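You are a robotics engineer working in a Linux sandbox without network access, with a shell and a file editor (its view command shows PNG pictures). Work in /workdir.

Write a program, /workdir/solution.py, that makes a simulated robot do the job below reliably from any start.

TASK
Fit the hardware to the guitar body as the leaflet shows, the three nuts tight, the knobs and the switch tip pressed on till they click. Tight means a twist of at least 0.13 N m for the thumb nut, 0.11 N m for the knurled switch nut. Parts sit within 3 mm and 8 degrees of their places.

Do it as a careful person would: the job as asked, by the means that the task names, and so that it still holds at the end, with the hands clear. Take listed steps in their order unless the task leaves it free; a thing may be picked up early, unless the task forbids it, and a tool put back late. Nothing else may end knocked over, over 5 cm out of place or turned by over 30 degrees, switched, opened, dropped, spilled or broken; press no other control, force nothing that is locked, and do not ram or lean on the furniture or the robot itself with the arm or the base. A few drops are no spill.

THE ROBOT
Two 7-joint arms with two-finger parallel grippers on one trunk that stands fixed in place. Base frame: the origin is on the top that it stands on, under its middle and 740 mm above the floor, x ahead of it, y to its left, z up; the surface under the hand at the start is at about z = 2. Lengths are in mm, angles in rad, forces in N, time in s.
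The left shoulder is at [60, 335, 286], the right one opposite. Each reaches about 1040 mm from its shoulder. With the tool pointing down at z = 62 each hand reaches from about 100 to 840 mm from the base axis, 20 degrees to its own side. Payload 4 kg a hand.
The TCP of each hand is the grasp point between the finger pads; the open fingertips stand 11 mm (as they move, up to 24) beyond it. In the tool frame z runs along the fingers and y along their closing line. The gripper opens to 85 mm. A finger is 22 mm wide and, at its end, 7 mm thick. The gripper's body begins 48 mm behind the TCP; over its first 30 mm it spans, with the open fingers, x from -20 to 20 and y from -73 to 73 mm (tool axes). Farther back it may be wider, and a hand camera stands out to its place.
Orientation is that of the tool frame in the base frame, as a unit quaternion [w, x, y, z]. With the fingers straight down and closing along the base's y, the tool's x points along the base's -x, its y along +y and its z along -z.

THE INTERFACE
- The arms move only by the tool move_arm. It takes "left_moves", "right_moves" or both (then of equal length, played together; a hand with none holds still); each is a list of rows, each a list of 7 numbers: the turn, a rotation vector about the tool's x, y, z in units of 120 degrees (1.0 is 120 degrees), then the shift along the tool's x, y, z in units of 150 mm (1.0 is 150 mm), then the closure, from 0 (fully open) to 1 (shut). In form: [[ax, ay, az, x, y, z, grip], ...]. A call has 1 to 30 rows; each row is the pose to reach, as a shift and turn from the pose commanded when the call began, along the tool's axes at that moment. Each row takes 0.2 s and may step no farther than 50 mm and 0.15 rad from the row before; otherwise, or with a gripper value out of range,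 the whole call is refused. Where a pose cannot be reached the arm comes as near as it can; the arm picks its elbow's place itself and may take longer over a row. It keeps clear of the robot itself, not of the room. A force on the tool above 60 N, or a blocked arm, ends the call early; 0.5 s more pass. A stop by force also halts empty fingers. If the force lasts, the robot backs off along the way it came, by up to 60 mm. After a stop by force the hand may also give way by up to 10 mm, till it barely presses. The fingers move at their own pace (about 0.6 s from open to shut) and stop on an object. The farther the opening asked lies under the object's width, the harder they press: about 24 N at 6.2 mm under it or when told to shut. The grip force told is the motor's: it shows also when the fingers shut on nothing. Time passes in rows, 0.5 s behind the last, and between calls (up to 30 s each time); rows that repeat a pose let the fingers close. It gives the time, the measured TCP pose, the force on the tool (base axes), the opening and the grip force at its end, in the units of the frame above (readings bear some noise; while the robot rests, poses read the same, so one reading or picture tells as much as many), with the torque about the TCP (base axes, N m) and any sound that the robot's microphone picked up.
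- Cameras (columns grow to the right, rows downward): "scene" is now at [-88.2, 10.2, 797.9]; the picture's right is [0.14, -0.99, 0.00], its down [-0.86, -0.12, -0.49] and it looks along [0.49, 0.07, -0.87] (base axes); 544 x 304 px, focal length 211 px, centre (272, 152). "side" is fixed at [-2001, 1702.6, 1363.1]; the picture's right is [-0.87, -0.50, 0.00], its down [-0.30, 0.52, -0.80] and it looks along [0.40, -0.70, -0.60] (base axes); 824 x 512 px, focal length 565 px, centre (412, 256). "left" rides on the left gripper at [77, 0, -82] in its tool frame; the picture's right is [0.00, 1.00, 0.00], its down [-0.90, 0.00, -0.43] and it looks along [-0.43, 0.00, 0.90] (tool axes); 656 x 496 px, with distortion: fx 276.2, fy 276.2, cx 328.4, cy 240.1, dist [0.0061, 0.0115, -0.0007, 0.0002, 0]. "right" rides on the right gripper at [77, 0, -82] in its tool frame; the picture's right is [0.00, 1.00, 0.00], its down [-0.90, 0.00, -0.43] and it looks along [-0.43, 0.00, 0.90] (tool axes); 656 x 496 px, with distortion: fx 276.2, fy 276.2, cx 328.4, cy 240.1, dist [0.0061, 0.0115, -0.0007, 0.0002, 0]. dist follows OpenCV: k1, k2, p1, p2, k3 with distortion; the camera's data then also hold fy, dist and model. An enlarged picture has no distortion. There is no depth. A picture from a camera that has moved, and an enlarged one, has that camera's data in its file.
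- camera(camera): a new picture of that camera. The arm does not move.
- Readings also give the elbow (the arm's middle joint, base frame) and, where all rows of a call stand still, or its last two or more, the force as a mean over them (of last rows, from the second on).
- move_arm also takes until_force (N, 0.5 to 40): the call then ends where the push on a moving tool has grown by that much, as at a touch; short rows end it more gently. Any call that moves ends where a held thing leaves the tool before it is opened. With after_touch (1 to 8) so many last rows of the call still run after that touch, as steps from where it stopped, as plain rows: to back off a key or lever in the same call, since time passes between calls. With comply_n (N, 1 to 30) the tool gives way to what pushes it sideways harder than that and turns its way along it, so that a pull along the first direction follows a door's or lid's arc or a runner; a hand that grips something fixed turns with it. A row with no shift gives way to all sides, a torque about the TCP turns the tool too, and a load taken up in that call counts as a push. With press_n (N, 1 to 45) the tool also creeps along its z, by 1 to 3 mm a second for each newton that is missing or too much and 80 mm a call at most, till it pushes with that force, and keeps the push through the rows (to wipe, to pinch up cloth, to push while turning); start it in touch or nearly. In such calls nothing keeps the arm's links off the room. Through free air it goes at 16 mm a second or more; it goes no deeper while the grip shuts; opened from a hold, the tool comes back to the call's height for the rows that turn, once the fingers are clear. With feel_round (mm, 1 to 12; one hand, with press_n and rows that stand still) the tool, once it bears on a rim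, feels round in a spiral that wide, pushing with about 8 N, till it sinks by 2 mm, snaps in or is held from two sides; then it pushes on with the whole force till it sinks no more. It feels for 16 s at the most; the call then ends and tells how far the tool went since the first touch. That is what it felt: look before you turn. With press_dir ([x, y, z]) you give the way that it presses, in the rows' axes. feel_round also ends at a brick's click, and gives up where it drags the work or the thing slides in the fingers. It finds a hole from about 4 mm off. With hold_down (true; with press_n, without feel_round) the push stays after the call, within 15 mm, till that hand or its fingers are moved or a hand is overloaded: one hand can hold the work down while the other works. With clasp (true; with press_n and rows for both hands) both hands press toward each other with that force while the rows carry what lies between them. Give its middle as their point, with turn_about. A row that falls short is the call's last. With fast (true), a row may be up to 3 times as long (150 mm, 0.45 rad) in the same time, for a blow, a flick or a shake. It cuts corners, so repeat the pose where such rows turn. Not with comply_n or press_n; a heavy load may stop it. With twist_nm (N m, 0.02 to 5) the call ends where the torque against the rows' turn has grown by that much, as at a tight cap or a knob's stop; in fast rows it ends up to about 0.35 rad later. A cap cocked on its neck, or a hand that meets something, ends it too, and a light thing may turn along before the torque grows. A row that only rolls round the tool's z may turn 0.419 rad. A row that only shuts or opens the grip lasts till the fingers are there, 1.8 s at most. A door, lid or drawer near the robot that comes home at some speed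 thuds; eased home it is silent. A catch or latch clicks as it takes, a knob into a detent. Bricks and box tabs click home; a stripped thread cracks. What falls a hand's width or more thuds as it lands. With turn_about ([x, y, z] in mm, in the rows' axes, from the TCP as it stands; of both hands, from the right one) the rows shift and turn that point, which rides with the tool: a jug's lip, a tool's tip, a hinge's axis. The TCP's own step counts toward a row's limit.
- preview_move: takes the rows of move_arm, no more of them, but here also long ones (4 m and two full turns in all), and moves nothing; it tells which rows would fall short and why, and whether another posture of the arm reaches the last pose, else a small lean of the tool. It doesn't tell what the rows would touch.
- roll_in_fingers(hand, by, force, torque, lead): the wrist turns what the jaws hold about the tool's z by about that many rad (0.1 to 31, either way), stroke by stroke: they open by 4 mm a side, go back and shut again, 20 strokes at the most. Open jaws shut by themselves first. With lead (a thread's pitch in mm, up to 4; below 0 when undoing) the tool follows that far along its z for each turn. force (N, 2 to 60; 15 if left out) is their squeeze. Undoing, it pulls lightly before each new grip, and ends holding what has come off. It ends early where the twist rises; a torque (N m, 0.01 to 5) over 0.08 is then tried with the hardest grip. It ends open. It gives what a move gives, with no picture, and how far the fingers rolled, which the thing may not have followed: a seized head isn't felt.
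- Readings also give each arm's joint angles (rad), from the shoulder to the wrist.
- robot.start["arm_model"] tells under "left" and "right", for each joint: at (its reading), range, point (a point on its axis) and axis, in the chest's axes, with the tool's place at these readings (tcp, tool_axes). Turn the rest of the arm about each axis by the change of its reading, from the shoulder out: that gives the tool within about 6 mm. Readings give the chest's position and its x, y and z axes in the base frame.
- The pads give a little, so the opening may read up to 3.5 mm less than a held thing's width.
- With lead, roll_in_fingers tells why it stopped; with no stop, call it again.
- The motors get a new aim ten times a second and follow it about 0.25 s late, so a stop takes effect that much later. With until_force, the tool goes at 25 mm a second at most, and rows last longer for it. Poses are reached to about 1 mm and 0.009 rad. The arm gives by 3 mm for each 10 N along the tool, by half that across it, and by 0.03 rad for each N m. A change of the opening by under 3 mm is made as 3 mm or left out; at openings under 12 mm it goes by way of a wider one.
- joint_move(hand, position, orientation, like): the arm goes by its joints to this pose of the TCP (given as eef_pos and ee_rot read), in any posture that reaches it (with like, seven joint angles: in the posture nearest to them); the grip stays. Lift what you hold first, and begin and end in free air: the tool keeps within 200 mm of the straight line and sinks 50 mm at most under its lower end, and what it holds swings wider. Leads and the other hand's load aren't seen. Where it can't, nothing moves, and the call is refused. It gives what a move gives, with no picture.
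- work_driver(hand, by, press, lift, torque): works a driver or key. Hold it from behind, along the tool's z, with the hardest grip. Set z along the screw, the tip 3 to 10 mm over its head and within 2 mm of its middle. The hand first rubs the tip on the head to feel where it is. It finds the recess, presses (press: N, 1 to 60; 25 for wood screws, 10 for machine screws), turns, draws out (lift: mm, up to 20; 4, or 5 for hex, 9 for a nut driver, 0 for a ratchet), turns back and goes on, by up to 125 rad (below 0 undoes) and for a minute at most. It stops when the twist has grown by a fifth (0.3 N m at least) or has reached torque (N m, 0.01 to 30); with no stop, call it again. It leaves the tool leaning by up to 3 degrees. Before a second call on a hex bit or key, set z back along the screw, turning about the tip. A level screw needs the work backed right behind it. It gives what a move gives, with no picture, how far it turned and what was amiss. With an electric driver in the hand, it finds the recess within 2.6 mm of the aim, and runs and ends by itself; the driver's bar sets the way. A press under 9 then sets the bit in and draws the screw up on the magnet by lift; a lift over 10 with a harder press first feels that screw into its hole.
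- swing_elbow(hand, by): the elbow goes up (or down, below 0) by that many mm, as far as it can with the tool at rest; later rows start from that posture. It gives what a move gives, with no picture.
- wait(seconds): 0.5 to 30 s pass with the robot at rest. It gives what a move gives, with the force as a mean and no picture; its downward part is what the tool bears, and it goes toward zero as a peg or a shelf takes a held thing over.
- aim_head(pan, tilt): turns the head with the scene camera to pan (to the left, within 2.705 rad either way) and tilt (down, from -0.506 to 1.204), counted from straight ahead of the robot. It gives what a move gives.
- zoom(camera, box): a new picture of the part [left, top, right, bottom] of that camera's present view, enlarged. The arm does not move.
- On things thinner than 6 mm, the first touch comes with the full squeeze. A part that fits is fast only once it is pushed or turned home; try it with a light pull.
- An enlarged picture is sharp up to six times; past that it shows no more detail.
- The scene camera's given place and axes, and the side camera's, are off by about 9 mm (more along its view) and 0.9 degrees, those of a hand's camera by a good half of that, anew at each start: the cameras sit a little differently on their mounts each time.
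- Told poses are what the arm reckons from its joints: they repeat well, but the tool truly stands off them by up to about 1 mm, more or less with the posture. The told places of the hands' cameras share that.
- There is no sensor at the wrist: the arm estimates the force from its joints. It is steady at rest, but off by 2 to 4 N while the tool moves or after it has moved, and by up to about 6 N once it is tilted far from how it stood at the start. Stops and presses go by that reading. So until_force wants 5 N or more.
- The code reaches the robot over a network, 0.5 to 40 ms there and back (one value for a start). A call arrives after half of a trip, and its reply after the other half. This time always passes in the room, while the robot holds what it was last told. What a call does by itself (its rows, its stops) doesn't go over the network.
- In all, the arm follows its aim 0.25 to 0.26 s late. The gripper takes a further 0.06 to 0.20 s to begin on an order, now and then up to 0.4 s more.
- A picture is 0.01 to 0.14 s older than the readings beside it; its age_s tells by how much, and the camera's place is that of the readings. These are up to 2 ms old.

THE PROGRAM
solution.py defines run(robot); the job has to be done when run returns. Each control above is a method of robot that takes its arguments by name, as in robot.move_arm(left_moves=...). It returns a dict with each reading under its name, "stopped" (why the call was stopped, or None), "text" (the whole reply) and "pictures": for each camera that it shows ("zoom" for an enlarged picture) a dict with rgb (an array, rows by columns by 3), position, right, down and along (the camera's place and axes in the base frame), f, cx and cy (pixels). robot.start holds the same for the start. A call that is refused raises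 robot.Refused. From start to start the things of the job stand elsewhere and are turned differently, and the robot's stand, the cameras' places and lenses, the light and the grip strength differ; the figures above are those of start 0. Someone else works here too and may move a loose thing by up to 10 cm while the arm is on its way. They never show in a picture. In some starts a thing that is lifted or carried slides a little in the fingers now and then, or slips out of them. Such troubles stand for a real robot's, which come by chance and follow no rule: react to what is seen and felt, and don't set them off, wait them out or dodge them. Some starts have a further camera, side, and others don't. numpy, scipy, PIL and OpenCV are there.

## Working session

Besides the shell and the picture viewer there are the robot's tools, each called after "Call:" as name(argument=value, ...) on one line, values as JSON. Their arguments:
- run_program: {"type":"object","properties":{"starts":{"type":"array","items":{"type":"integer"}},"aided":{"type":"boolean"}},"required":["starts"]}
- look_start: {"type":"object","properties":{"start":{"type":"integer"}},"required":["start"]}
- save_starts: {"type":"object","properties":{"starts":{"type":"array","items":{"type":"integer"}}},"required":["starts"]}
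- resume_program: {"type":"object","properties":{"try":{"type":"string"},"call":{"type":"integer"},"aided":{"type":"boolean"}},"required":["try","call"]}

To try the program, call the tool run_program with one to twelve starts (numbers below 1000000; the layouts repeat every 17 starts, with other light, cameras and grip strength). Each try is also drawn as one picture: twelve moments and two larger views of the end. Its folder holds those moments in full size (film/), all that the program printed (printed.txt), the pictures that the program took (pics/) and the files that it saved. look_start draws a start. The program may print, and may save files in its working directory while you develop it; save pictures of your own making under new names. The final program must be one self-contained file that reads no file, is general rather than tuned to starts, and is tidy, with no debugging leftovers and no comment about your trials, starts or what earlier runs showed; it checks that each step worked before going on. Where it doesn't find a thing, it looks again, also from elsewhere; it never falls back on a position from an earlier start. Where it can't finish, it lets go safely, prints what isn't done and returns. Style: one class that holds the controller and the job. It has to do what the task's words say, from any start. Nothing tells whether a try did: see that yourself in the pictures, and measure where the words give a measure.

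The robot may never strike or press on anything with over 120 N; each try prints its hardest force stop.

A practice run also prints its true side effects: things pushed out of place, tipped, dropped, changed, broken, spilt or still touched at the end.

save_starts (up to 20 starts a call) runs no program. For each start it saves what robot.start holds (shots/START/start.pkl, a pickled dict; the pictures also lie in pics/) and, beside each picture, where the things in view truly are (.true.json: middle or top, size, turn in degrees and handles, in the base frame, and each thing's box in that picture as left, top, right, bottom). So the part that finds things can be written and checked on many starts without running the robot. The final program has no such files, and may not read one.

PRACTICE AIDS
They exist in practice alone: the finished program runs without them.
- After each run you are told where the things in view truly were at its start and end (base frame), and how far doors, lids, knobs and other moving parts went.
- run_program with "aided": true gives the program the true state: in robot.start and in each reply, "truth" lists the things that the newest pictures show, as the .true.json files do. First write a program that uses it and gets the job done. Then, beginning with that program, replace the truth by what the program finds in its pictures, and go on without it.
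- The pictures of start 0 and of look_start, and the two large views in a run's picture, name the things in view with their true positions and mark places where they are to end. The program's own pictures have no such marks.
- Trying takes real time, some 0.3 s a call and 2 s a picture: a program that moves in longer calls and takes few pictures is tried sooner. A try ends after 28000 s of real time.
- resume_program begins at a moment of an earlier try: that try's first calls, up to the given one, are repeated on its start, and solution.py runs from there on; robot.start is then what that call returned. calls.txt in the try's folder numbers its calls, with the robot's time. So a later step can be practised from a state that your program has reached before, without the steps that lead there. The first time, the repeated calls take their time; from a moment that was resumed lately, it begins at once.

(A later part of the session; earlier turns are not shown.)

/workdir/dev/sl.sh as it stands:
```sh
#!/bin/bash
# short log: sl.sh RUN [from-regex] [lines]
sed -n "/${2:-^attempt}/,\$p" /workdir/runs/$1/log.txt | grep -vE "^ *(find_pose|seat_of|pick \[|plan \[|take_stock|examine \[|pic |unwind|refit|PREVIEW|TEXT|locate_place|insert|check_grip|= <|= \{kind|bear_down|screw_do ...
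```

```bash
cd /workdir/dev; ./sl.sh 016_start371 "^attempt .step7" 36 210 | grep -vE "support|FLY"; ./sl.sh 016_start365 "^attempt .step7" 36 210 | grep -vE "support|FLY"
```

```text
attempt [step7] #582 t1083.2 cpu108
 = {part={kind=tailpiece pose=<[ 434.54 -143.4 8.87] z[ 0.76 0.65 -0.01] yaw-156.79> share=0.639} hand=right width=14 pose=<[ 444.47 -143.88 27.35] z[-0.23 0.25 -0.94] yaw-49.65> gap=6. direct=False cost=7.646}
 width 13.9 inhand <[-0. 7. 19.79] z[-0. -1. 0.] yaw0.00>
 examined TRUE [163.0,-938.0,10.0] yaw92.0 T90 z[0.0,20.0] est [ 163.24 -936.4 8.71] tailpiece 0.67 z[ 0.04 -1. -0.01]
attempt [step7] #608 t1137.4 cpu115
 = {part={kind=tailpiece pose=<[ 162.98 -929.4 8.75] z[ 0.04 -1. -0.01] yaw115.00> share=0.668} hand=right width=14 pose=<[ 170.05 -936.24 27.29] z[-0.34 -0.01 -0.94] yaw2.26> gap=6. direct=False cost=9.671}
 width 13.9 inhand <[-0. -7. 19.79] z[-0. 1. 0.] yaw-0.00>
 examined TRUE [171.0,-934.0,10.0] yaw-63.0 T90 z[0.0,20.0] est [ 169.88 -932.6 8.54] tailpiece 0.68 z[ 0.44 -0.9 -0.01]
attempt [step7] #630 t1174.0 cpu121
 = {part={kind=tailpiece pose=<[ 166.82 -926.3 8.59] z[ 0.44 -0.9 -0.01] yaw120.18> share=0.685} hand=right width=14 pose=<[ 166.86 -934.23 28.02] z[ 0.15 0.08 -0.98] yaw-154.14> gap=6. direct=False cost=11.748
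 width 13.9 inhand <[ 0. 7. 19.79] z[ 0. -1. -0.] yaw0.00>
 examined TRUE [146.0,-904.0,10.0] yaw89.0 T90 z[0.0,20.0] est [ 145.52 -901.74 8.5 ] tailpiece 0.71 z[ 0.03 -1. -0.01]
attempt [step7] #652 t1215.4 cpu129
 = {part={kind=tailpiece pose=<[ 145.3 -894.75 8.54] z[ 0.03 -1. -0.01] yaw130.02> share=0.708} hand=right width=14 pose=<[ 152.89 -901.62 28.46] z[-0.35 -0.01 -0.94] yaw1.96> gap=6. direct=False cost=13.767}
 width 13.9 inhand <[-0. -7. 21.29] z[0. 1. 0.] yaw-0.00>
 examined TRUE [173.0,-936.0,10.0] yaw-54.0 T90 z[0.0,20.0] est [ 171.75 -934.2 8.45] tailpiece 0.70 z[ 0.46 -0.89 -0.01]
attempt [step7] #674 t1251.8 cpu136
 = {part={kind=tailpiece pose=<[ 168.56 -927.97 8.52] z[ 0.46 -0.89 -0.01] yaw115.57> share=0.7} hand=right width=14 pose=<[ 168.77 -935.94 27.94] z[ 0.15 0.09 -0.98] yaw-152.95> gap=6. direct=False cost=15.7}
 width 13.9 inhand <[-0. 7. 19.79] z[-0. -1. 0.] yaw-0.00>
 examined TRUE [146.0,-904.0,10.0] yaw123.0 T90 z[0.0,20.0] est [ 145.96 -902.06 8.43] tailpiece 0.69 z[ 0.03 -1. -0. ]
attempt [step7] #696 t1292.0 cpu144
 = {part={kind=tailpiece pose=<[ 145.76 -895.06 8.44] z[ 0.03 -1. -0. ] yaw162.84> share=0.694} hand=right width=14 pose=<[ 153.31 -901.87 28.41] z[-0.35 -0.01 -0.94] yaw1.67> gap=6. direct=False cost=17.765}
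 width 13.9 inhand <[ 0. -7. 21.29] z[-0. 1. 0.] yaw-0.00>
 examined TRUE [172.0,-937.0,10.0] yaw-46.0 T90 z[0.0,20.0] est [ 171.28 -935.84 8.75] tailpiece 0.68 z[ 0.46 -0.89 -0.01]
attempt [step7] #718 t1329.5 cpu151
 = {part={kind=tailpiece pose=<[ 168.03 -929.64 8.83] z[ 0.46 -0.89 -0.01] yaw128.31> share=0.681} hand=right width=14 pose=<[ 168.37 -937.6 28.24] z[ 0.15 0.09 -0.99] yaw-152.44> gap=6. direct=False cost=19.69
 width 13.9 inhand <[ 0. 7. 19.79] z[-0. -1. 0.] yaw0.00>
 examined TRUE [148.0,-907.0,10.0] yaw-87.0 T90 z[0.0,20.0] est [ 147.44 -905.67 8.67] tailpiece 0.68 z[ 0.06 -1. 0.01]
attempt [step7] #740 t1365.9 cpu156
 = {part={kind=tailpiece pose=<[ 147.05 -898.68 8.63] z[ 0.06 -1. 0.01] yaw-116.87> share=0.68} hand=right width=14 pose=<[ 154.25 -905.19 27.24] z[-0.34 -0.02 -0.94] yaw3.04> gap=6. direct=False cost=21.692}
 width 13.9 inhand <[-0. -7. 19.79] z[-0. 1. 0.] yaw-0.00>
 examined TRUE [173.0,-937.0,10.0] yaw-62.0 T90 z[0.0,20.0] est [ 172.06 -935.99 8.31] tailpiece 0.71 z[ 0.47 -0.88 -0.01]
attempt [step7] #762 t1401.4 cpu160
 = {part={kind=tailpiece pose=<[ 168.79 -929.8 8.38] z[ 0.47 -0.88 -0.01] yaw122.69> share=0.713} hand=right width=14 pose=<[ 169.13 -937.76 27.8 ] z[ 0.15 0.09 -0.98] yaw-152.28> gap=6. direct=False cost=23.69
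 width 13.9 inhand <[-0. 7. 19.79] z[-0. -1. 0.] yaw-0.00>
 examined TRUE [148.0,-906.0,10.0] yaw-87.0 T90 z[0.0,20.0] est [ 147.38 -903.93 8.77] tailpiece 0.70 z[ 0.05 -1. -0. ]
attempt [step7] #593 t1066.8 cpu221
 = {part={kind=tailpiece pose=<[500.85 449.77 9.51] z[ 0.12 0.99 -0.01] yaw-106.79> share=0.709} hand=left width=14 pose=<[504.69 456.48 29.42] z[-0.34 0.03 -0.94] yaw-6.81> gap=6. direct=False cost=8.083}
 width 14.0 inhand <[ 4. 7. 19.79] z[ 0. -1. -0.] yaw0.00>
 examined TRUE [222.0,229.0,12.0] yaw-122.0 T90 z[2.0,22.0] est [221.67 228.74 11.31] tailpiece 0.71 z[-0.53 0.85 -0. ]
attempt [step7] #619 t1120.5 cpu226
 = {part={kind=tailpiece pose=<[225.41 222.82 11.33] z[-0.53 0.85 -0. ] yaw-30.15> share=0.71} hand=right width=14 pose=<[227.33 232.39 29.91] z[-0.29 -0.18 -0.94] yaw32.25> gap=6. direct=False cost=9.549}
 width 14.0 inhand <[-0. 7. 19.79] z[ 0. -1. -0.] yaw-0.00>
 examined TRUE [133.0,-230.0,10.0] yaw42.0 T90 z[0.0,20.0] est [ 133.05 -230.89 9.6 ] tailpiece 0.74 z[-1. -0.02 0.01]
attempt [step7] #651 t1199.1 cpu233
 = {part={kind=tailpiece pose=<[ 140.05 -230.73 9.55] z[-1. -0.02 0.01] yaw-177.45> share=0.744} hand=left width=14 pose=<[ 133.06 -224.87 28.43] z[ 0.01 -0.64 -0.77] yaw-88.29> gap=6. direct=False cost=12.122}
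 width 14.0 inhand <[-7.5 -7. 18.29] z[ 0. 1. -0.] yaw-180.00>
 examined TRUE [222.0,229.0,12.0] yaw-109.0 T90 z[2.0,22.0] est [221.92 228.03 11.88] tailpiece 0.66 z[-0.57 0.82 -0.01]
attempt [step7] #682 t1278.5 cpu241
 = {part={kind=tailpiece pose=<[225.94 222.31 11.97] z[-0.57 0.82 -0.01] yaw-65.24> share=0.664} hand=right width=14 pose=<[224.62 230.24 31.36] z[-0.14 -0.11 -0.98] yaw34.94> gap=6. direct=False cost=13.583}
 width 14.0 inhand <[ 0. 7. 19.79] z[-0. -1. 0.] yaw0.00>
 examined TRUE [101.0,-215.0,10.0] yaw-9.0 T90 z[0.0,20.0] est [ 100.94 -214.99 9.74] tailpiece 0.68 z[-1. -0.02 -0. ]
attempt [step7] #713 t1356.0 cpu249
 = {part={kind=tailpiece pose=<[ 107.93 -214.86 9.75] z[-1. -0.02 -0. ] yaw51.78> share=0.68} hand=left width=14 pose=<[ 100.71 -204.38 28.19] z[ 0.01 -0.5 -0.87] yaw-88.94> gap=6. direct=False cost=15.918}
 width 14.0 inhand <[ 0. -7. 21.29] z[-0. 1. -0.] yaw180.00>
 examined TRUE [167.0,240.0,7.0] yaw-57.0 T180 z[0.0,14.0] est [167.16 239.96 6.51] tailpiece 0.71 z[ 0. -0.01 -1. ]
attempt [step7] #745 t1431.7 cpu254
 = {part={kind=tailpiece pose=<[167.13 240.01 13.51] z[ 0. -0.01 -1. ] yaw-57.31> share=0.708} hand=right width=20 pose=<[156.92 233.59 27.42] z[ 0.42 0.26 -0.87] yaw-147.03> gap=6. direct=False cost=21.276}
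 width 20.0 inhand <[-3.5 0. 18.08] z[0.5 0. 0.87] yaw-90.00>
 examined TRUE [391.0,338.0,25.0] yaw150.0 T0 z[18.0,32.0] est [396.21 346.71 24.39] tailpiece 0.60 z[-0. 0.01 1. ]
attempt [step7] #770 t1491.9 cpu261
 = {part={kind=tailpiece pose=<[396.23 346.64 17.39] z[-0. 0.01 1. ] yaw149.85> share=0.602} hand=left width=20 pose=<[396.14 346.91 44.03] z[ 0. -0.01 -1. ] yaw59.85> gap=6. direct=True cost=1.005}
 !! it is no longer where it was
 !! it is no longer where it was
attempt [step7] #776 t1515.2 cpu262
 examined TRUE [323.0,352.0,25.0] yaw146.0 T0 z[18.0,32.0] est [323.37 351.3 24.34] tailpiece 0.85 z[-0. -0. 1.]
 = {part={kind=tailpiece pose=<[323.38 351.3 17.34] z[-0. -0. 1.] yaw145.55> share=0.849} hand=left width=20 pose=<[325.41 354.32 45.16] z[-0.1 -0.14 -0.99] yaw55.54> gap=6. direct=True cost=2.607}
 width 20.0 inhand <[ 1.22 0. 28.03] z[-0.17 0. -0.98] yaw-90.00>
 infingers moved [0.46 0.04 1.59] rot [-0.03 0.16 0.05] share 0.84
 inhand <[ 1.69 0.04 29.62] z[-0.18 -0. -0.98] yaw-89.95> TRUE [176.0,-9.0,94.0] yaw-1.0 T0 z[87.0,101.0] est [175.94 -9.3 94.07]
 inspected 0.83 [ 0.7 0.32 -0.01] TRUE [176.0,-8.0,53.0] yaw-1.0 T0 z[46.0,60.0] home [176.03 -9.15 53.08] fast=True
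```

```bash
cd /workdir/dev; wc -l src/*; cat src/10_head.py src/20_util.py src/26_parts.py
```

```text
   62 src/10_head.py
  107 src/20_util.py
  105 src/24_shapes.py
  160 src/26_parts.py
  146 src/28_edges.py
  104 src/29a_colours.py
  151 src/29b_pose.py
   28 src/30_init.py
  249 src/40_arm.py
   97 src/50_views.py
  188 src/60_bench.py
  131 src/70_plans.py
  261 src/80_job.py
 1789 total
"""Fits the hardware to the guitar body in the order of the leaflet.

Every part is found by its colour, measured by fitting its outline to
close-ups from the hand cameras, stood upright if need be, measured again in
the fingers, and set on its place. Lengths are in mm, angles in rad; poses are
4 x 4 matrices in the base frame.
"""
from contextlib import suppress
from itertools import product
from types import SimpleNamespace

import cv2
import numpy as np
from scipy import ndimage
from scipy.spatial import ConvexHull, cKDTree
from scipy.spatial.transform import Rotation

cv2.setNumThreads(1)

HANDS = ("left", "right")
UP = np.array([0.0, 0.0, 1.0])

# The arm, the gripper and the nominal place of the camera on it.
UPPER_ARM, FOREARM, WRIST_TO_TCP = 421.0, 314.0, 309.5
REACH, STEEPEST_ARM, PARKING_BEARING = (258.0, 715.0), 1.45, 1.25
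FULL_OPENING = 85.0
PAD_HALF_WIDTH, PAD_LENGTH, PAD_THICKNESS, RUBBER = 11.0, 37.5, 6.6, 1.55
TOOL_DOWN = np.diag([1.0, -1.0, -1.0])
CAMERA_MOUNT = np.array([[0.0, -0.90226, -0.43119, 77.0],
                         [1.0, 0.0, 0.0, 0.0],
                         [0.0, -0.43119, 0.90226, -81.5],
                         [0.0, 0.0, 0.0, 1.0]])
PAD_BOXES = ([108, 200, 548, 496], [120, 260, 310, 404], [346, 260, 536, 404], [230, 255, 426, 403])
HEAD_POLE = np.array([-20.0, 0.0, 0.0])

# The maps of the bench: their lower corner, their extent, and the cell of the colour maps.
MAP_CORNER, MAP_EXTENT, MAP_CELL = np.array([-300, -1400]), (1300, 2800), 2
MAP_SHAPE = (MAP_EXTENT[0] // MAP_CELL, MAP_EXTENT[1] // MAP_CELL)

# Distances along a line of sight at which it is tested, and the contrast per pixel of a faint edge.
SIGHT_STEPS = np.array([0.5, 1.2, 2.2, 3.6, 5.5, 8, 11, 15, 19, 24])
FAINT_EDGE = 0.018
PART_COLOURS = ("dark", "pale", "gold")

# The shares of a part's edges that pictures must bear out for it to be perhaps, probably and surely there.
PERHAPS, PROBABLY, SURELY = 0.35, 0.45, 0.53

# Travel: the longest steps of a route in polar terms, and the height kept over things.
ROUTE_STEP, ROUTE_ROOM = np.array([0.06, 38.0, 38.0, 0.09, 0.09, 0.12]), 20.0

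# The lines of sight, in the tool frame, that clear the fingers.
SIGHT_LINES = np.array([[toward, aside, 1.0] for toward in (-0.03, -0.22, -0.42) for aside in (-0.3, 0.0, 0.3)])

# Handling: the room kept under the fingers, their gaps beside a part (with what each costs), and the forces used.
FINGER_ROOM, HAND_ROOM = 0.6, 6.0
GRIP_GAPS, RELEASE_GAP = ((6.0, 0.0), (3.2, 1.2), (1.8, 3.0)), 3.5
TOUCH_FORCE, SEATING_FORCE, LIFTING_FORCE, CLICK_FORCE = 8.0, 10.0, 14.0, 32.0
ARM_GIVE = 0.3
THREAD_PITCH = 1.0
ATTEMPTS = 12


def turn(vector):
    """Rotation matrices from rotation vectors."""
    return Rotation.from_rotvec(vector).as_matrix()


def headings(count):
    """Rotations that divide a full turn about the vertical evenly."""
    return turn(np.arange(count)[:, None] * 2 * np.pi / count * UP)


def rotvec(matrix):
    return Rotation.from_matrix(matrix[..., :3, :3]).as_rotvec()


def winding(poses):
    """Rotation vectors of a series of poses that grow on past half a turn instead of flipping over."""
    vectors = [np.zeros(3)]
    for vector in rotvec(poses):
        choices = vector + 2 * np.pi * np.array([[0], [1], [-1]]) * unit(vector)
        vectors.append(choices[np.linalg.norm(choices - vectors[-1], axis=1).argmin()])
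    return np.array(vectors[1:])


def frame(rotation=np.eye(3), origin=(0.0, 0.0, 0.0)):
    """Poses from rotations and origins; either may be a stack."""
    rotation, origin = np.asarray(rotation, float), np.asarray(origin, float)
    pose = np.zeros(np.broadcast_shapes(rotation.shape[:-2], origin.shape[:-1]) + (4, 4))
    pose[..., :3, :3], pose[..., :3, 3], pose[..., 3, 3] = rotation, origin, 1.0
    return pose


def shifted(pose, shift):
    return frame(pose[..., :3, :3], pose[..., :3, 3] + shift)


def carry(pose, points):
    """Points given in the frame of a pose, in the frame that holds the pose."""
    return np.asarray(points, float) @ pose[:3, :3].T + pose[:3, 3]


def within(pose, points):
    """The reverse of carry."""
    return (np.asarray(points, float) - pose[:3, 3]) @ pose[:3, :3]


def unit(vector):
    return vector / (np.linalg.norm(vector, axis=-1, keepdims=True) + 1e-12)


def angle_between(one, other):
    return np.arctan2(np.linalg.norm(np.cross(one, other), axis=-1), np.sum(one * other, -1))


def swing(start, goal):
    """The rotation vector of the shortest turn from one direction to another."""
    return unit(np.cross(start, goal) + [1e-9, 0, 0]) * angle_between(start, goal)[..., None]


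def wrap(angle):
    return (angle + np.pi) % (2 * np.pi) - np.pi


def ramp(values, low, high):
    return np.clip((values - low) / (high - low), 0, 1)


def grid(*axes):
    """All combinations of the values on the axes, one in each row."""
    return np.stack(np.meshgrid(*axes, indexing="ij"), -1).reshape(-1, len(axes)).astype(float)


def fingertip(opening):
    """How far the fingertips stand beyond the TCP at this opening."""
    return np.sqrt(57.5 ** 2 - (opening / 2 - 5.7) ** 2) - 32.7


def finger_points(width, gap):
    """Points in the tool frame on fingers that close to a width from a gap on each side."""
    half, tip = width / 2 + gap, fingertip(width)
    pad = grid(np.linspace(-11, 11, 7), np.linspace(width / 2 + 1.5, half + PAD_THICKNESS, 4), tip - np.array([0, 6, 16]))
    back = grid([-7, 0, 7], [half + 10, half + 14], tip - np.array([7, 26]))
    knuckle = grid([-14, 0, 14], half + np.array([0, 10, 20, 30]), [tip - 40])
    finger = np.vstack([pad, back, knuckle])
    return np.vstack([finger, finger * [1, -1, 1]])


def hand_points(opening):
    """Points in the tool frame on the links of the fingers, the camera and the wrist."""
    link = grid([-19, 0, 19], np.array([0.3, 0.65, 1.0]) * (opening * 0.3 + 50), [-38, -62])
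    camera = grid([68, 84, 101], [-17, 0, 17], [-84, -114])
    rear = grid([-57, -40], [-25, 0, 25], [-79, -118])
    module = grid([55, 82], [-47, -16, 16, 47], [-142, -168])
    angle, height = grid(np.arange(10) * np.pi / 5, [-95, -130, -170, -215, -260, -310, -350]).T
    wrist = np.c_[45 * np.cos(angle), 45 * np.sin(angle), height]
    return np.vstack([link, link * [1, -1, 1], camera, rear, module, wrist])


def tilt_of(poses):
    """The angle by which tool poses lean from straight down."""
    return np.arccos(np.clip(-poses[..., 2, 2], -1, 1))


def way_out(poses):
    """The steepest way up that lies in the plane of the pads."""
    return unit(UP - poses[..., 2:3, 1] * poses[..., :3, 1])


def faces(axis, width, low, high):
    """Every way to grip a pair of faces that lie a width apart along an axis.

    Low and high are the corners of the patch midway between the faces that the pads should cover.
    The grips are poses of the tool in the part's frame, each with a cost for how poorly it holds.
    """
    closing, low, high = np.eye(3)[axis], np.array(low, float), np.array(high, float)
    patch = grid(*(np.linspace(start, end, 9 if end > start else 1) for start, end in zip(low, high)))
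    span, tip = np.min((high - low)[high > low]), fingertip(width)
    along = -UP if axis < 2 else np.eye(3)[0]
    sign, angle, aside, depth = grid([1] if axis < 2 else [1, -1], np.radians(np.arange(-180, 180, 10)),
                                     [0, -4, 4, -7.5, 7.5, -9.5, 9.5],
                                     np.arange(-7, 14.1, 1.0 if span < 10 else 1.5)).T
    axes = turn(angle[:, None] * closing) @ np.stack(
        np.broadcast_arrays(sign[:, None] * np.cross(closing, along), sign[:, None] * closing, along), -1)
    origins = (low + high) / 2 - aside[:, None] * axes[:, :, 0] - (tip - depth)[:, None] * axes[:, :, 2]
    x, _, z = np.moveaxis((patch - origins[:, None]) @ axes, -1, 0)
    share = np.minimum(ramp(PAD_HALF_WIDTH - np.abs(x), 1.5, 2.5), ramp(tip - z, -0.5, 1.5)).mean(1)
    cost = 2 * (1 - share) + 0.7 * np.maximum(0, min(6, span) - share * span) + 0.06 * np.abs(aside)
    cost += 0.04 * np.abs(depth - span / 2 - 1.5) + (axis != 1) * 0.05 * abs(low[1] + high[1])
    keep = share * span >= min(2.8, 0.8 * span)
    return SimpleNamespace(axis=axis, width=width, grips=frame(axes, origins)[keep], cost=cost[keep])


def kind(name, colour, count, size, lathes, marks=(), *, holds, lean):
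    """A kind of part. Its frame lies in the middle of its underside, with y along its long side.

    Holds are the faces by which it is gripped; lean is the angle from which it still settles upright.
    """
    solid = shape(lathes, marks, spacing=0.9 + max(size) / 80)
    cell = 1.0 if max(size) < 40 else 2.0
    axes = [np.linspace(low + 0.15, low + side - 0.15, int(side / cell) + 1)
            for low, side in zip((-size[0] / 2, -size[1] / 2, 0), size)]
    cloud = grid(*axes)
    filled = inside(solid, cloud, 0).reshape([len(axis) for axis in axes])
    skin = cloud[(filled & ~ndimage.binary_erosion(filled)).ravel()]
    is_round = size[0] == size[1]
    spins = frame(headings(24 if is_round else 2))
    return SimpleNamespace(name=name, colour=colour, count=count, size=np.array(size, float), solid=solid, skin=skin,
                           hull=skin[ConvexHull(skin).vertices], cell=cell, round=is_round, spins=spins,
                           middle=size[2] / 2 * UP, radius=max(size) / 2, holds=holds, lean=lean, sketches={})


def girth(width, low, high):
    return faces(1, width, (0, 0, low), (0, 0, high))


def ends(height, radius):
    return faces(2, height, (-radius, -radius, height / 2), (radius, radius, height / 2))


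def flanks(width, height):
    return faces(0, width, (0, -8, 0), (0, 8, height))


def bar(width, height, top, half_top):
    """The holds of a long part: across its flanks or from top to bottom, in the middle or toward an end."""
    return [hold for y in (0, -26, 26) for hold in (
        faces(0, width, (0, y - 8, 0), (0, y + 8, height)),
        faces(2, top, (-half_top, y - 8, top / 2), (half_top, y + 8, top / 2)))]


STRINGS = np.arange(6) - 2.5
KNOB = [lathe([(3.2, 12), (3.2, 1), (4.2, 0), (10.9, 0), (10.9, 12.5), (10.5, 15.7), (7.2, 18)])]
KNOB_HOLDS = [girth(21.8, 0, 13), ends(18, 6)]
HUMBUCKER = kind("humbucker", "dark", 2, (38, 70, 26), [lathe([(1, 0), (1, 23.6)], (17.9, 33.9))],
                 [lathe([(2.5, 26)], at=at) for at in grid([-9.4, 9.4], 10 * STRINGS)],
                 holds=[flanks(38, 23.6), faces(1, 70, (-8, 0, 0), (8, 0, 23.6)), ends(26, 9)], lean=0.5)
PICKUP_RING = kind("pickup ring", "pale", 2, (47, 90, 8),
                   [lathe([(3.1, 0), (3.1, 8)], (20.4, 41.9)), lathe([(0.2, 8), (0.2, 0)], (19.35, 35.35))],
                   holds=[flanks(47, 8), faces(0, 4, (21.5, -8, 0), (21.5, 8, 8)),
                          faces(1, 9.5, (-8, 40.2, 0), (8, 40.2, 8))], lean=0.5)
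SWITCH_RING = kind("switch ring", "pale", 1, (34, 34, 2), [lathe([(6.7, 2), (6.7, 0), (17, 0), (17, 2)])],
                   holds=[girth(34, 0, 2)], lean=0.5)
POST = kind("bridge post", "pale", 2, (18, 18, 32),
            [lathe([(4, 0), (4, 16), (8.9, 16), (8.5, 21.6), (2, 21.6), (2, 31)])],
            holds=[girth(17.6, 16, 21.6), ends(32, 2)], lean=0.02)
TAILPIECE = kind("tailpiece", "pale", 1, (20, 102, 14),
                 [lathe([(7, 0), (7, 14)], (3, 44)), *(lathe([(3.4, 14), (3.4, 0)], at=(0, y)) for y in (-41, 41))],
                 [lathe([(0.1, 14.1)], (8, 0.65), (0, y)) for y in 10.4 * STRINGS],
                 holds=bar(20, 14, 14, 9), lean=0.75)
BRIDGE = kind("bridge", "pale", 1, (14, 88, 15),
              [lathe([(5, 0), (5, 11)], (2, 39)), *(lathe([(2.4, 11), (2.4, 0)], at=(0, y)) for y in (-37, 37)),
               *(lathe([(0.4, 11), (0.4, 15)], (1.6, 3.6), (0, y)) for y in 10.4 * STRINGS)],
              holds=bar(14, 11, 15, 2), lean=0.7)
SWITCH_NUT = kind("knurled switch nut", "pale", 1, (19, 19, 8),
                  [lathe([(6.1, 7.8), (6.1, 0.8), (6.9, 0), (9.4, 0.3), (9.2, 7.5)])],
                  holds=[girth(18.6, 0, 7.8), ends(8, 8)], lean=0.65)
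THUMB_NUT = kind("thumb nut", "gold", 2, (18, 18, 12),
                 [lathe([(3.2, 9), (3.2, 0.7), (3.9, 0), (8.9, 0), (8.9, 9), (8.1, 10.6), (5.6, 12)])],
                 holds=[girth(17.8, 0, 9), ends(12, 5)], lean=0.55)
SWITCH_TIP = kind("switch tip", "gold", 1, (12, 12, 17),
                  [lathe([(2.3, 10), (2.3, 0.8), (3.1, 0), (5.7, 0), (5.7, 11.9), (5.1, 15), (2.3, 17)])],
                  holds=[girth(11.4, 0, 12), ends(17, 2)], lean=0.15)
CREAM_KNOB = kind("cream tone knob", "pale", 2, (22, 22, 18), KNOB, holds=KNOB_HOLDS, lean=0.35)
BLACK_KNOB = kind("black volume knob", "dark", 2, (22, 22, 18), KNOB, holds=KNOB_HOLDS, lean=0.35)
KINDS = (HUMBUCKER, PICKUP_RING, TAILPIECE, BRIDGE, SWITCH_RING, CREAM_KNOB, BLACK_KNOB, POST, SWITCH_NUT,
         THUMB_NUT, SWITCH_TIP)

# The body. Its frame lies on its top, in the middle of the rear cavity, with x toward the neck.
BODY_HEIGHT = 45.0
BODY_OUTLINE = np.array([
    (-190, 0), (-188, -42), (-179, -84), (-165, -117), (-140, -137), (-107, -149), (-80, -151), (-44, -144),
    (7, -120), (49, -109), (85, -115), (118, -122), (160, -119), (185, -105), (191, -90), (184, -75), (160, -65),
    (159, -47), (173, -31), (173, 31), (169, 45), (179, 67), (214, 79), (224, 97), (213, 117), (172, 127),
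    (127, 126), (76, 115), (34, 122), (-11, 144), (-74, 154), (-110, 149), (-146, 127), (-171, 96), (-187, 54)])
BODY_OUTLINE = np.c_[BODY_OUTLINE, np.zeros(len(BODY_OUTLINE))]
CAVITIES, BUSHINGS, STUDS, SWITCH = [(0, 0), (98, 0)], [(-44, -37), (-44, 37)], [(-90, -41), (-90, 41)], [(136, 92)]
OUTER_POTS, INNER_POTS = [(-74, -130), (-140, -108)], [(-42, -92), (-102, -86)]
SOCKETS = [(solid, frame(origin=[x, y, 0])) for solid, spots in (
    (shape([], [lathe([(0.2, 0)], (19.4, 35.4))], 2.0), CAVITIES),
    (shape([], [lathe([(4.1, 0)]), lathe([(6.5, 0)])]), BUSHINGS),
    (shape([lathe([(2.95, 1), (2.95, 21)])]), STUDS),
    (shape([lathe([(6, 0), (6, 8.4), (2, 8.4), (2, 25.5)])]), SWITCH),
    (shape([lathe([(3, 2), (3, 13.5)])]), OUTER_POTS + INNER_POTS)) for x, y in spots]


def places(kind, spots, seat, entry, drop=0.0, twist=0.0, clicks=False):
    """Places on the body, with the heights of a part's underside when it is home and when it first meets the place.

    Drop is how far above home it may be let go; twist is the torque that a nut is tightened with.
    """
    return [SimpleNamespace(kind=kind, home=frame(origin=[x, y, seat]), depth=entry - seat, drop=drop, twist=twist,
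                            clicks=clicks) for x, y in spots]


STEPS = [*places(HUMBUCKER, CAVITIES, -14, 0, drop=6),
         *places(PICKUP_RING, CAVITIES, 0, 8, drop=2.5),
         *places(SWITCH_RING, SWITCH, 0, 9, drop=5),
         *places(POST, BUSHINGS, -13.6, 2, drop=7),
         *places(TAILPIECE, [(-90, 0)], 0, 22, drop=5),
         *places(BRIDGE, [(-44, 0)], 8, 18, drop=4),
         *places(SWITCH_NUT, SWITCH, 2, 9, twist=0.17),
         *places(THUMB_NUT, STUDS, 14, 22, twist=0.19),
         *places(SWITCH_TIP, SWITCH, 13.5, 26, drop=5, clicks=True),
         *places(CREAM_KNOB, OUTER_POTS, 2.5, 14.5, drop=4.5, clicks=True),
         *places(BLACK_KNOB, INNER_POTS, 2.5, 14.5, drop=4.5, clicks=True)]

# The boards, and the leaflet with its frame in the middle of its front foot and x toward the wall.
BOARD_SIZE = np.array([300, 144, 18])
BOARD = shape([lathe([(1, 0), (1, BOARD_SIZE[2])], BOARD_SIZE[:2] / 2 - 1)], spacing=5)
BOARD_CORNERS = np.array([(1, 1, 0), (-1, 1, 0), (-1, -1, 0), (1, -1, 0)]) * (BOARD_SIZE / 2 + 0.5)
PEG_SHOULDER, PEG_HEIGHT = 25.5, 36.0
LEAFLET_HALF_WIDTH, LEAFLET_HALF_DEPTH, LEAFLET_HEIGHT = 210, 95, 265
WALL_DISTANCE, WORK_HALF_WIDTH, CLUTTER_HEIGHT = 190, 505, 115


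def pad_edges(opening):
    """The edges of the finger pads that a hand's camera sees, in the tool frame."""
    half, tip = opening / 2 + 0.1, fingertip(opening)
    near, far, rear = PAD_HALF_WIDTH - 0.3, -PAD_HALF_WIDTH - 0.3, tip - PAD_LENGTH
    lines = np.array([[(near, half + PAD_THICKNESS, rear + 1), (near, half + PAD_THICKNESS, tip - 4)],
                      [(near, half + RUBBER, rear), (near, half + RUBBER, tip - 4)],
                      [(near, half + RUBBER, rear), (near, half + PAD_THICKNESS - 0.5, rear)],
                      [(far, half, rear), (far, half, tip - 5)],
                      [(far + 5, half, tip), (near - 5, half, tip)]])
    lines = np.vstack([lines, lines * [1, -1, 1]])
    return dashes(lines[:, 0], lines[:, 1], 1.0)
```

```bash
cd /workdir/dev; cat src/70_plans.py
```

```text
    # ----------------------------------------------------------------- plans

    def picking(self, hand, part, hold):
        """For each grip of a hold, the cheapest way to take a part by it: the cost, the tool's pose and the gap."""
        poses = (part.pose @ part.kind.spins)[None] @ hold.grips[:, None]
        skin = carry(part.pose, part.kind.skin)
        sunk = np.clip(self.tight[cells(skin)].min() - skin[:, 2].min(), 0, 1.5)
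        cost = 0.7 * tilt_of(poses) + tilt_of(poses) ** 2 + 3 * poses[..., 2, 1] ** 2
        cost += self.setbacks * self.random.random(poses.shape[1])
        cost[(tilt_of(poses) > 1.1) | (np.abs(poses[..., 2, 1]) > 0.65)] = np.inf
        cost[np.isfinite(cost)] += self.strain(hand, poses[np.isfinite(cost)])
        extra, gaps = np.full(cost.shape, np.inf), np.zeros(cost.shape)
        for gap, price in reversed(GRIP_GAPS):
            gap = min(gap, (FULL_OPENING - hold.width) / 2)
            free = np.isfinite(cost) & (np.isfinite(extra) | (gaps == 0).all())
            for distance in (0, 25):
                free[free] = self.clearance(shifted(poses[free], distance * way_out(poses[free]) + sunk * UP),
                                            hold.width, gap) > 0
            extra[free], gaps[free] = price, gap
        free = np.isfinite(extra)
        extra[free] += 0.6 * (self.height_over(self.wide, poses[free], finger_points(hold.width, 4)) < 0)
        best = np.arange(len(poses)), (cost + extra).argmin(1)
        return (cost + extra)[best], poses[best], gaps[best]

    def fitting(self, hand, step, width, grips):
        """For each grip, the cheapest way to fit the part from it: the cost, the spin and the height of release."""
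        poses = (self.body @ step.home @ step.kind.spins)[None] @ grips[:, None]
        cost = (1 + self.setbacks) * (1.5 * tilt_of(poses) + 1.5 * tilt_of(poses) ** 2)
        cost[tilt_of(poses) > (0.01 if step.twist else 1.15)] = np.inf
        if step.twist:
            cost[np.hypot(*grips[:, :2, 3].T) > 1.5] = np.inf
        cost[np.isfinite(cost)] += self.strain(hand, poses[np.isfinite(cost)])
        lift = np.zeros(cost.shape)
        lift[np.isfinite(cost)] = np.maximum(0, -self.clearance(poses[np.isfinite(cost)], width, RELEASE_GAP))
        cost = np.where(lift <= step.drop + 0.3 * self.setbacks, cost + 0.2 * lift, np.inf)
        if step.twist:
            cost = ndimage.maximum_filter1d(cost, 5, axis=1, mode="wrap")
        best = np.arange(len(poses)), cost.argmin(1)
        return cost[best], step.kind.spins[best[1]], lift[best]

    def free_spots(self, kind):
        """Some level spots on the bench and the boards with room round them for a part."""
        heights = self.tight[::MAP_CELL, ::MAP_CELL]
        uneven = (cv2.morphologyEx(heights, cv2.MORPH_GRADIENT, disc(1)) > 1) | (heights > 20) | ~self.work_area
        radius = max(38, kind.radius + 12) / MAP_CELL
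        free = ~grown(uneven, radius)
        unmarked = free & ~grown(self.marked, radius / 2)
        spots = (self.places + heights[..., None] * UP)[::8, ::8][(unmarked if unmarked.sum() > 2000 else free)[::8, ::8]]
        return self.random.permutation(spots)[:100]

    def resting(self, hand, step, width, grip, spots):
        """The cheapest way to set a part down on a spot and later take it on from there: the cost and the tool's pose.

        A round part that lies on its side will be taken at a slant, with the wrist toward its top.
        """
        rest, target = rests(step.kind, width, grip[None])[1][0], (self.body @ step.home)[:3, 3]
        top = (rest @ np.linalg.inv(grip))[:3, 2]
        lying = step.kind.round and abs(top[2]) < 0.5
        retake = frame(turn(np.arctan2(-top[1], -top[0]) * UP) @ turn([0, -0.9 * lying, 0]) @ TOOL_DOWN, 20 * UP)
        floors = frame(headings(12)[:, None], spots)
        later = np.min([self.strain(other, floors @ retake)
                        + self.strain(other, frame(headings(12) @ retake[:3, :3], target)).min() for other in HANDS], 0)
        room = self.height_over(self.wide, (floors @ retake).reshape(-1, 4, 4), hand_points(width + 12))
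        later += 8 * (room.reshape(later.shape) < HAND_ROOM + 3)
        poses = floors @ rest
        cost = self.strain(hand, poses) + np.minimum(later if lying else later.min(0), 12)
        cost += 0.002 * np.linalg.norm(spots - target, axis=1)
        cost[np.isfinite(cost)] += np.where(self.clearance(poses[np.isfinite(cost)], width, RELEASE_GAP) > -0.5, 0, np.inf)
        best = np.unravel_index(cost.argmin(), cost.shape)
        return cost[best], poses[best]

    def plan(self, step):
        """The cheapest way to take a loose part: straight to its place, or first to a spot where it lies better.

        There is none if things leave no room for the fingers.
        """
        plans, takes = [], []
        for part in self.loose_parts(step.kind):
            self.draw_heights(without=part)
            for hand, hold in product(HANDS, step.kind.holds):
                cost, poses, gaps = self.picking(hand, part, hold)
                able = np.isfinite(cost)
                if able.any():
                    takes.append(SimpleNamespace(part=part, hand=hand, width=hold.width, grips=hold.grips[able],
                                                 cost=(cost + hold.cost)[able] + 8 * (part.share < SURELY),
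                                                 poses=poses[able], gaps=gaps[able]))
                    cost = takes[-1].cost + self.fitting(hand, step, hold.width, takes[-1].grips)[0]
                    plans.append((cost.min() + 0.3 * self.parked[hand], takes[-1], cost.argmin(), True))
        self.draw_heights()
        detour = 3 + 2 * self.detours
        if min((plan[0] for plan in plans), default=np.inf) > detour + 2:
            spots = self.free_spots(step.kind)
            for take in takes:
                cost, poses = rests(step.kind, take.width, take.grips)
                cost += detour + take.cost
                order = np.argsort(cost)
                for index in order[np.sort(np.unique(tilt_of(poses[order]) // 0.15, return_index=True)[1])[:6]]:
                    plans.append((cost[index] + self.resting(take.hand, step, take.width, take.grips[index], spots)[0],
                                  take, index, False))
        cost, take, index, direct = min(plans, key=lambda plan: plan[0], default=(np.inf, None, 0, False))
        if not np.isfinite(cost):
            return None
        return SimpleNamespace(part=take.part, hand=take.hand, width=take.width, pose=take.poses[index],
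                               gap=take.gaps[index], direct=direct, cost=cost)

    def opening_for(self, skin):
        """The shift that takes a part, given by the points of its skin, farthest into the open on its level."""
        level = (np.abs(self.tight[::MAP_CELL, ::MAP_CELL] - skin[:, 2].min()) < 4) & self.work_area
        room = MAP_CELL * (ndimage.distance_transform_edt(level) - ndimage.distance_transform_edt(~level))
        shifts = (headings(16)[:, None, :, 0] * [[15], [25], [40], [60]]).reshape(-1, 3)
        path = skin[::5] + np.linspace(0, 1, 7)[:, None, None, None] * shifts[:, None]
        room = room[cells(path, MAP_CELL)].min(2)
        merit = np.minimum(room[-1], 20) - 0.1 * np.linalg.norm(shifts, axis=1) + 3 * (room.min(0) - room[0])
        return shifts[np.argmax(merit + 2 * self.setbacks * self.random.random(len(shifts)))]

    def dragging(self, part):
        """The hand, its pose with the shut fingertips on the crest of a part, and the shift that frees the part."""
        skin = carry(part.pose, part.kind.skin)
        crest = skin[skin[:, 2] > skin[:, 2].max() - 1]
        crest, shift = crest[np.linalg.norm(crest - crest.mean(0), axis=1).argmin()], self.opening_for(skin)
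        lean_x, lean_y, roll, x, y = grid(*[[0, -0.3, 0.3]] * 2, np.arange(24) * np.pi / 12, [0, -6, 6], [0, -3.5, 3.5]).T
        poses = frame(turn(np.c_[lean_x, lean_y, 0 * x]) @ turn(roll[:, None] * UP) @ TOOL_DOWN, crest)
        poses = poses @ frame(origin=np.c_[x, y, 0 * x - fingertip(0)])
        free = np.min([self.clearance(shifted(poses, share * shift), 0, 0) for share in (0, 0.5, 1)], 0) > 0
        cost = np.where(free, [self.strain(hand, poses) for hand in HANDS], np.inf)
        cost += 8 * tilt_of(poses) + 0.1 * np.abs(x) + 0.2 * np.abs(y)
        if not np.isfinite(cost.min()):
            raise RuntimeError("there is no room for the fingers")
        hand, index = np.unravel_index(cost.argmin(), cost.shape)
        return HANDS[hand], poses[index], shift
```

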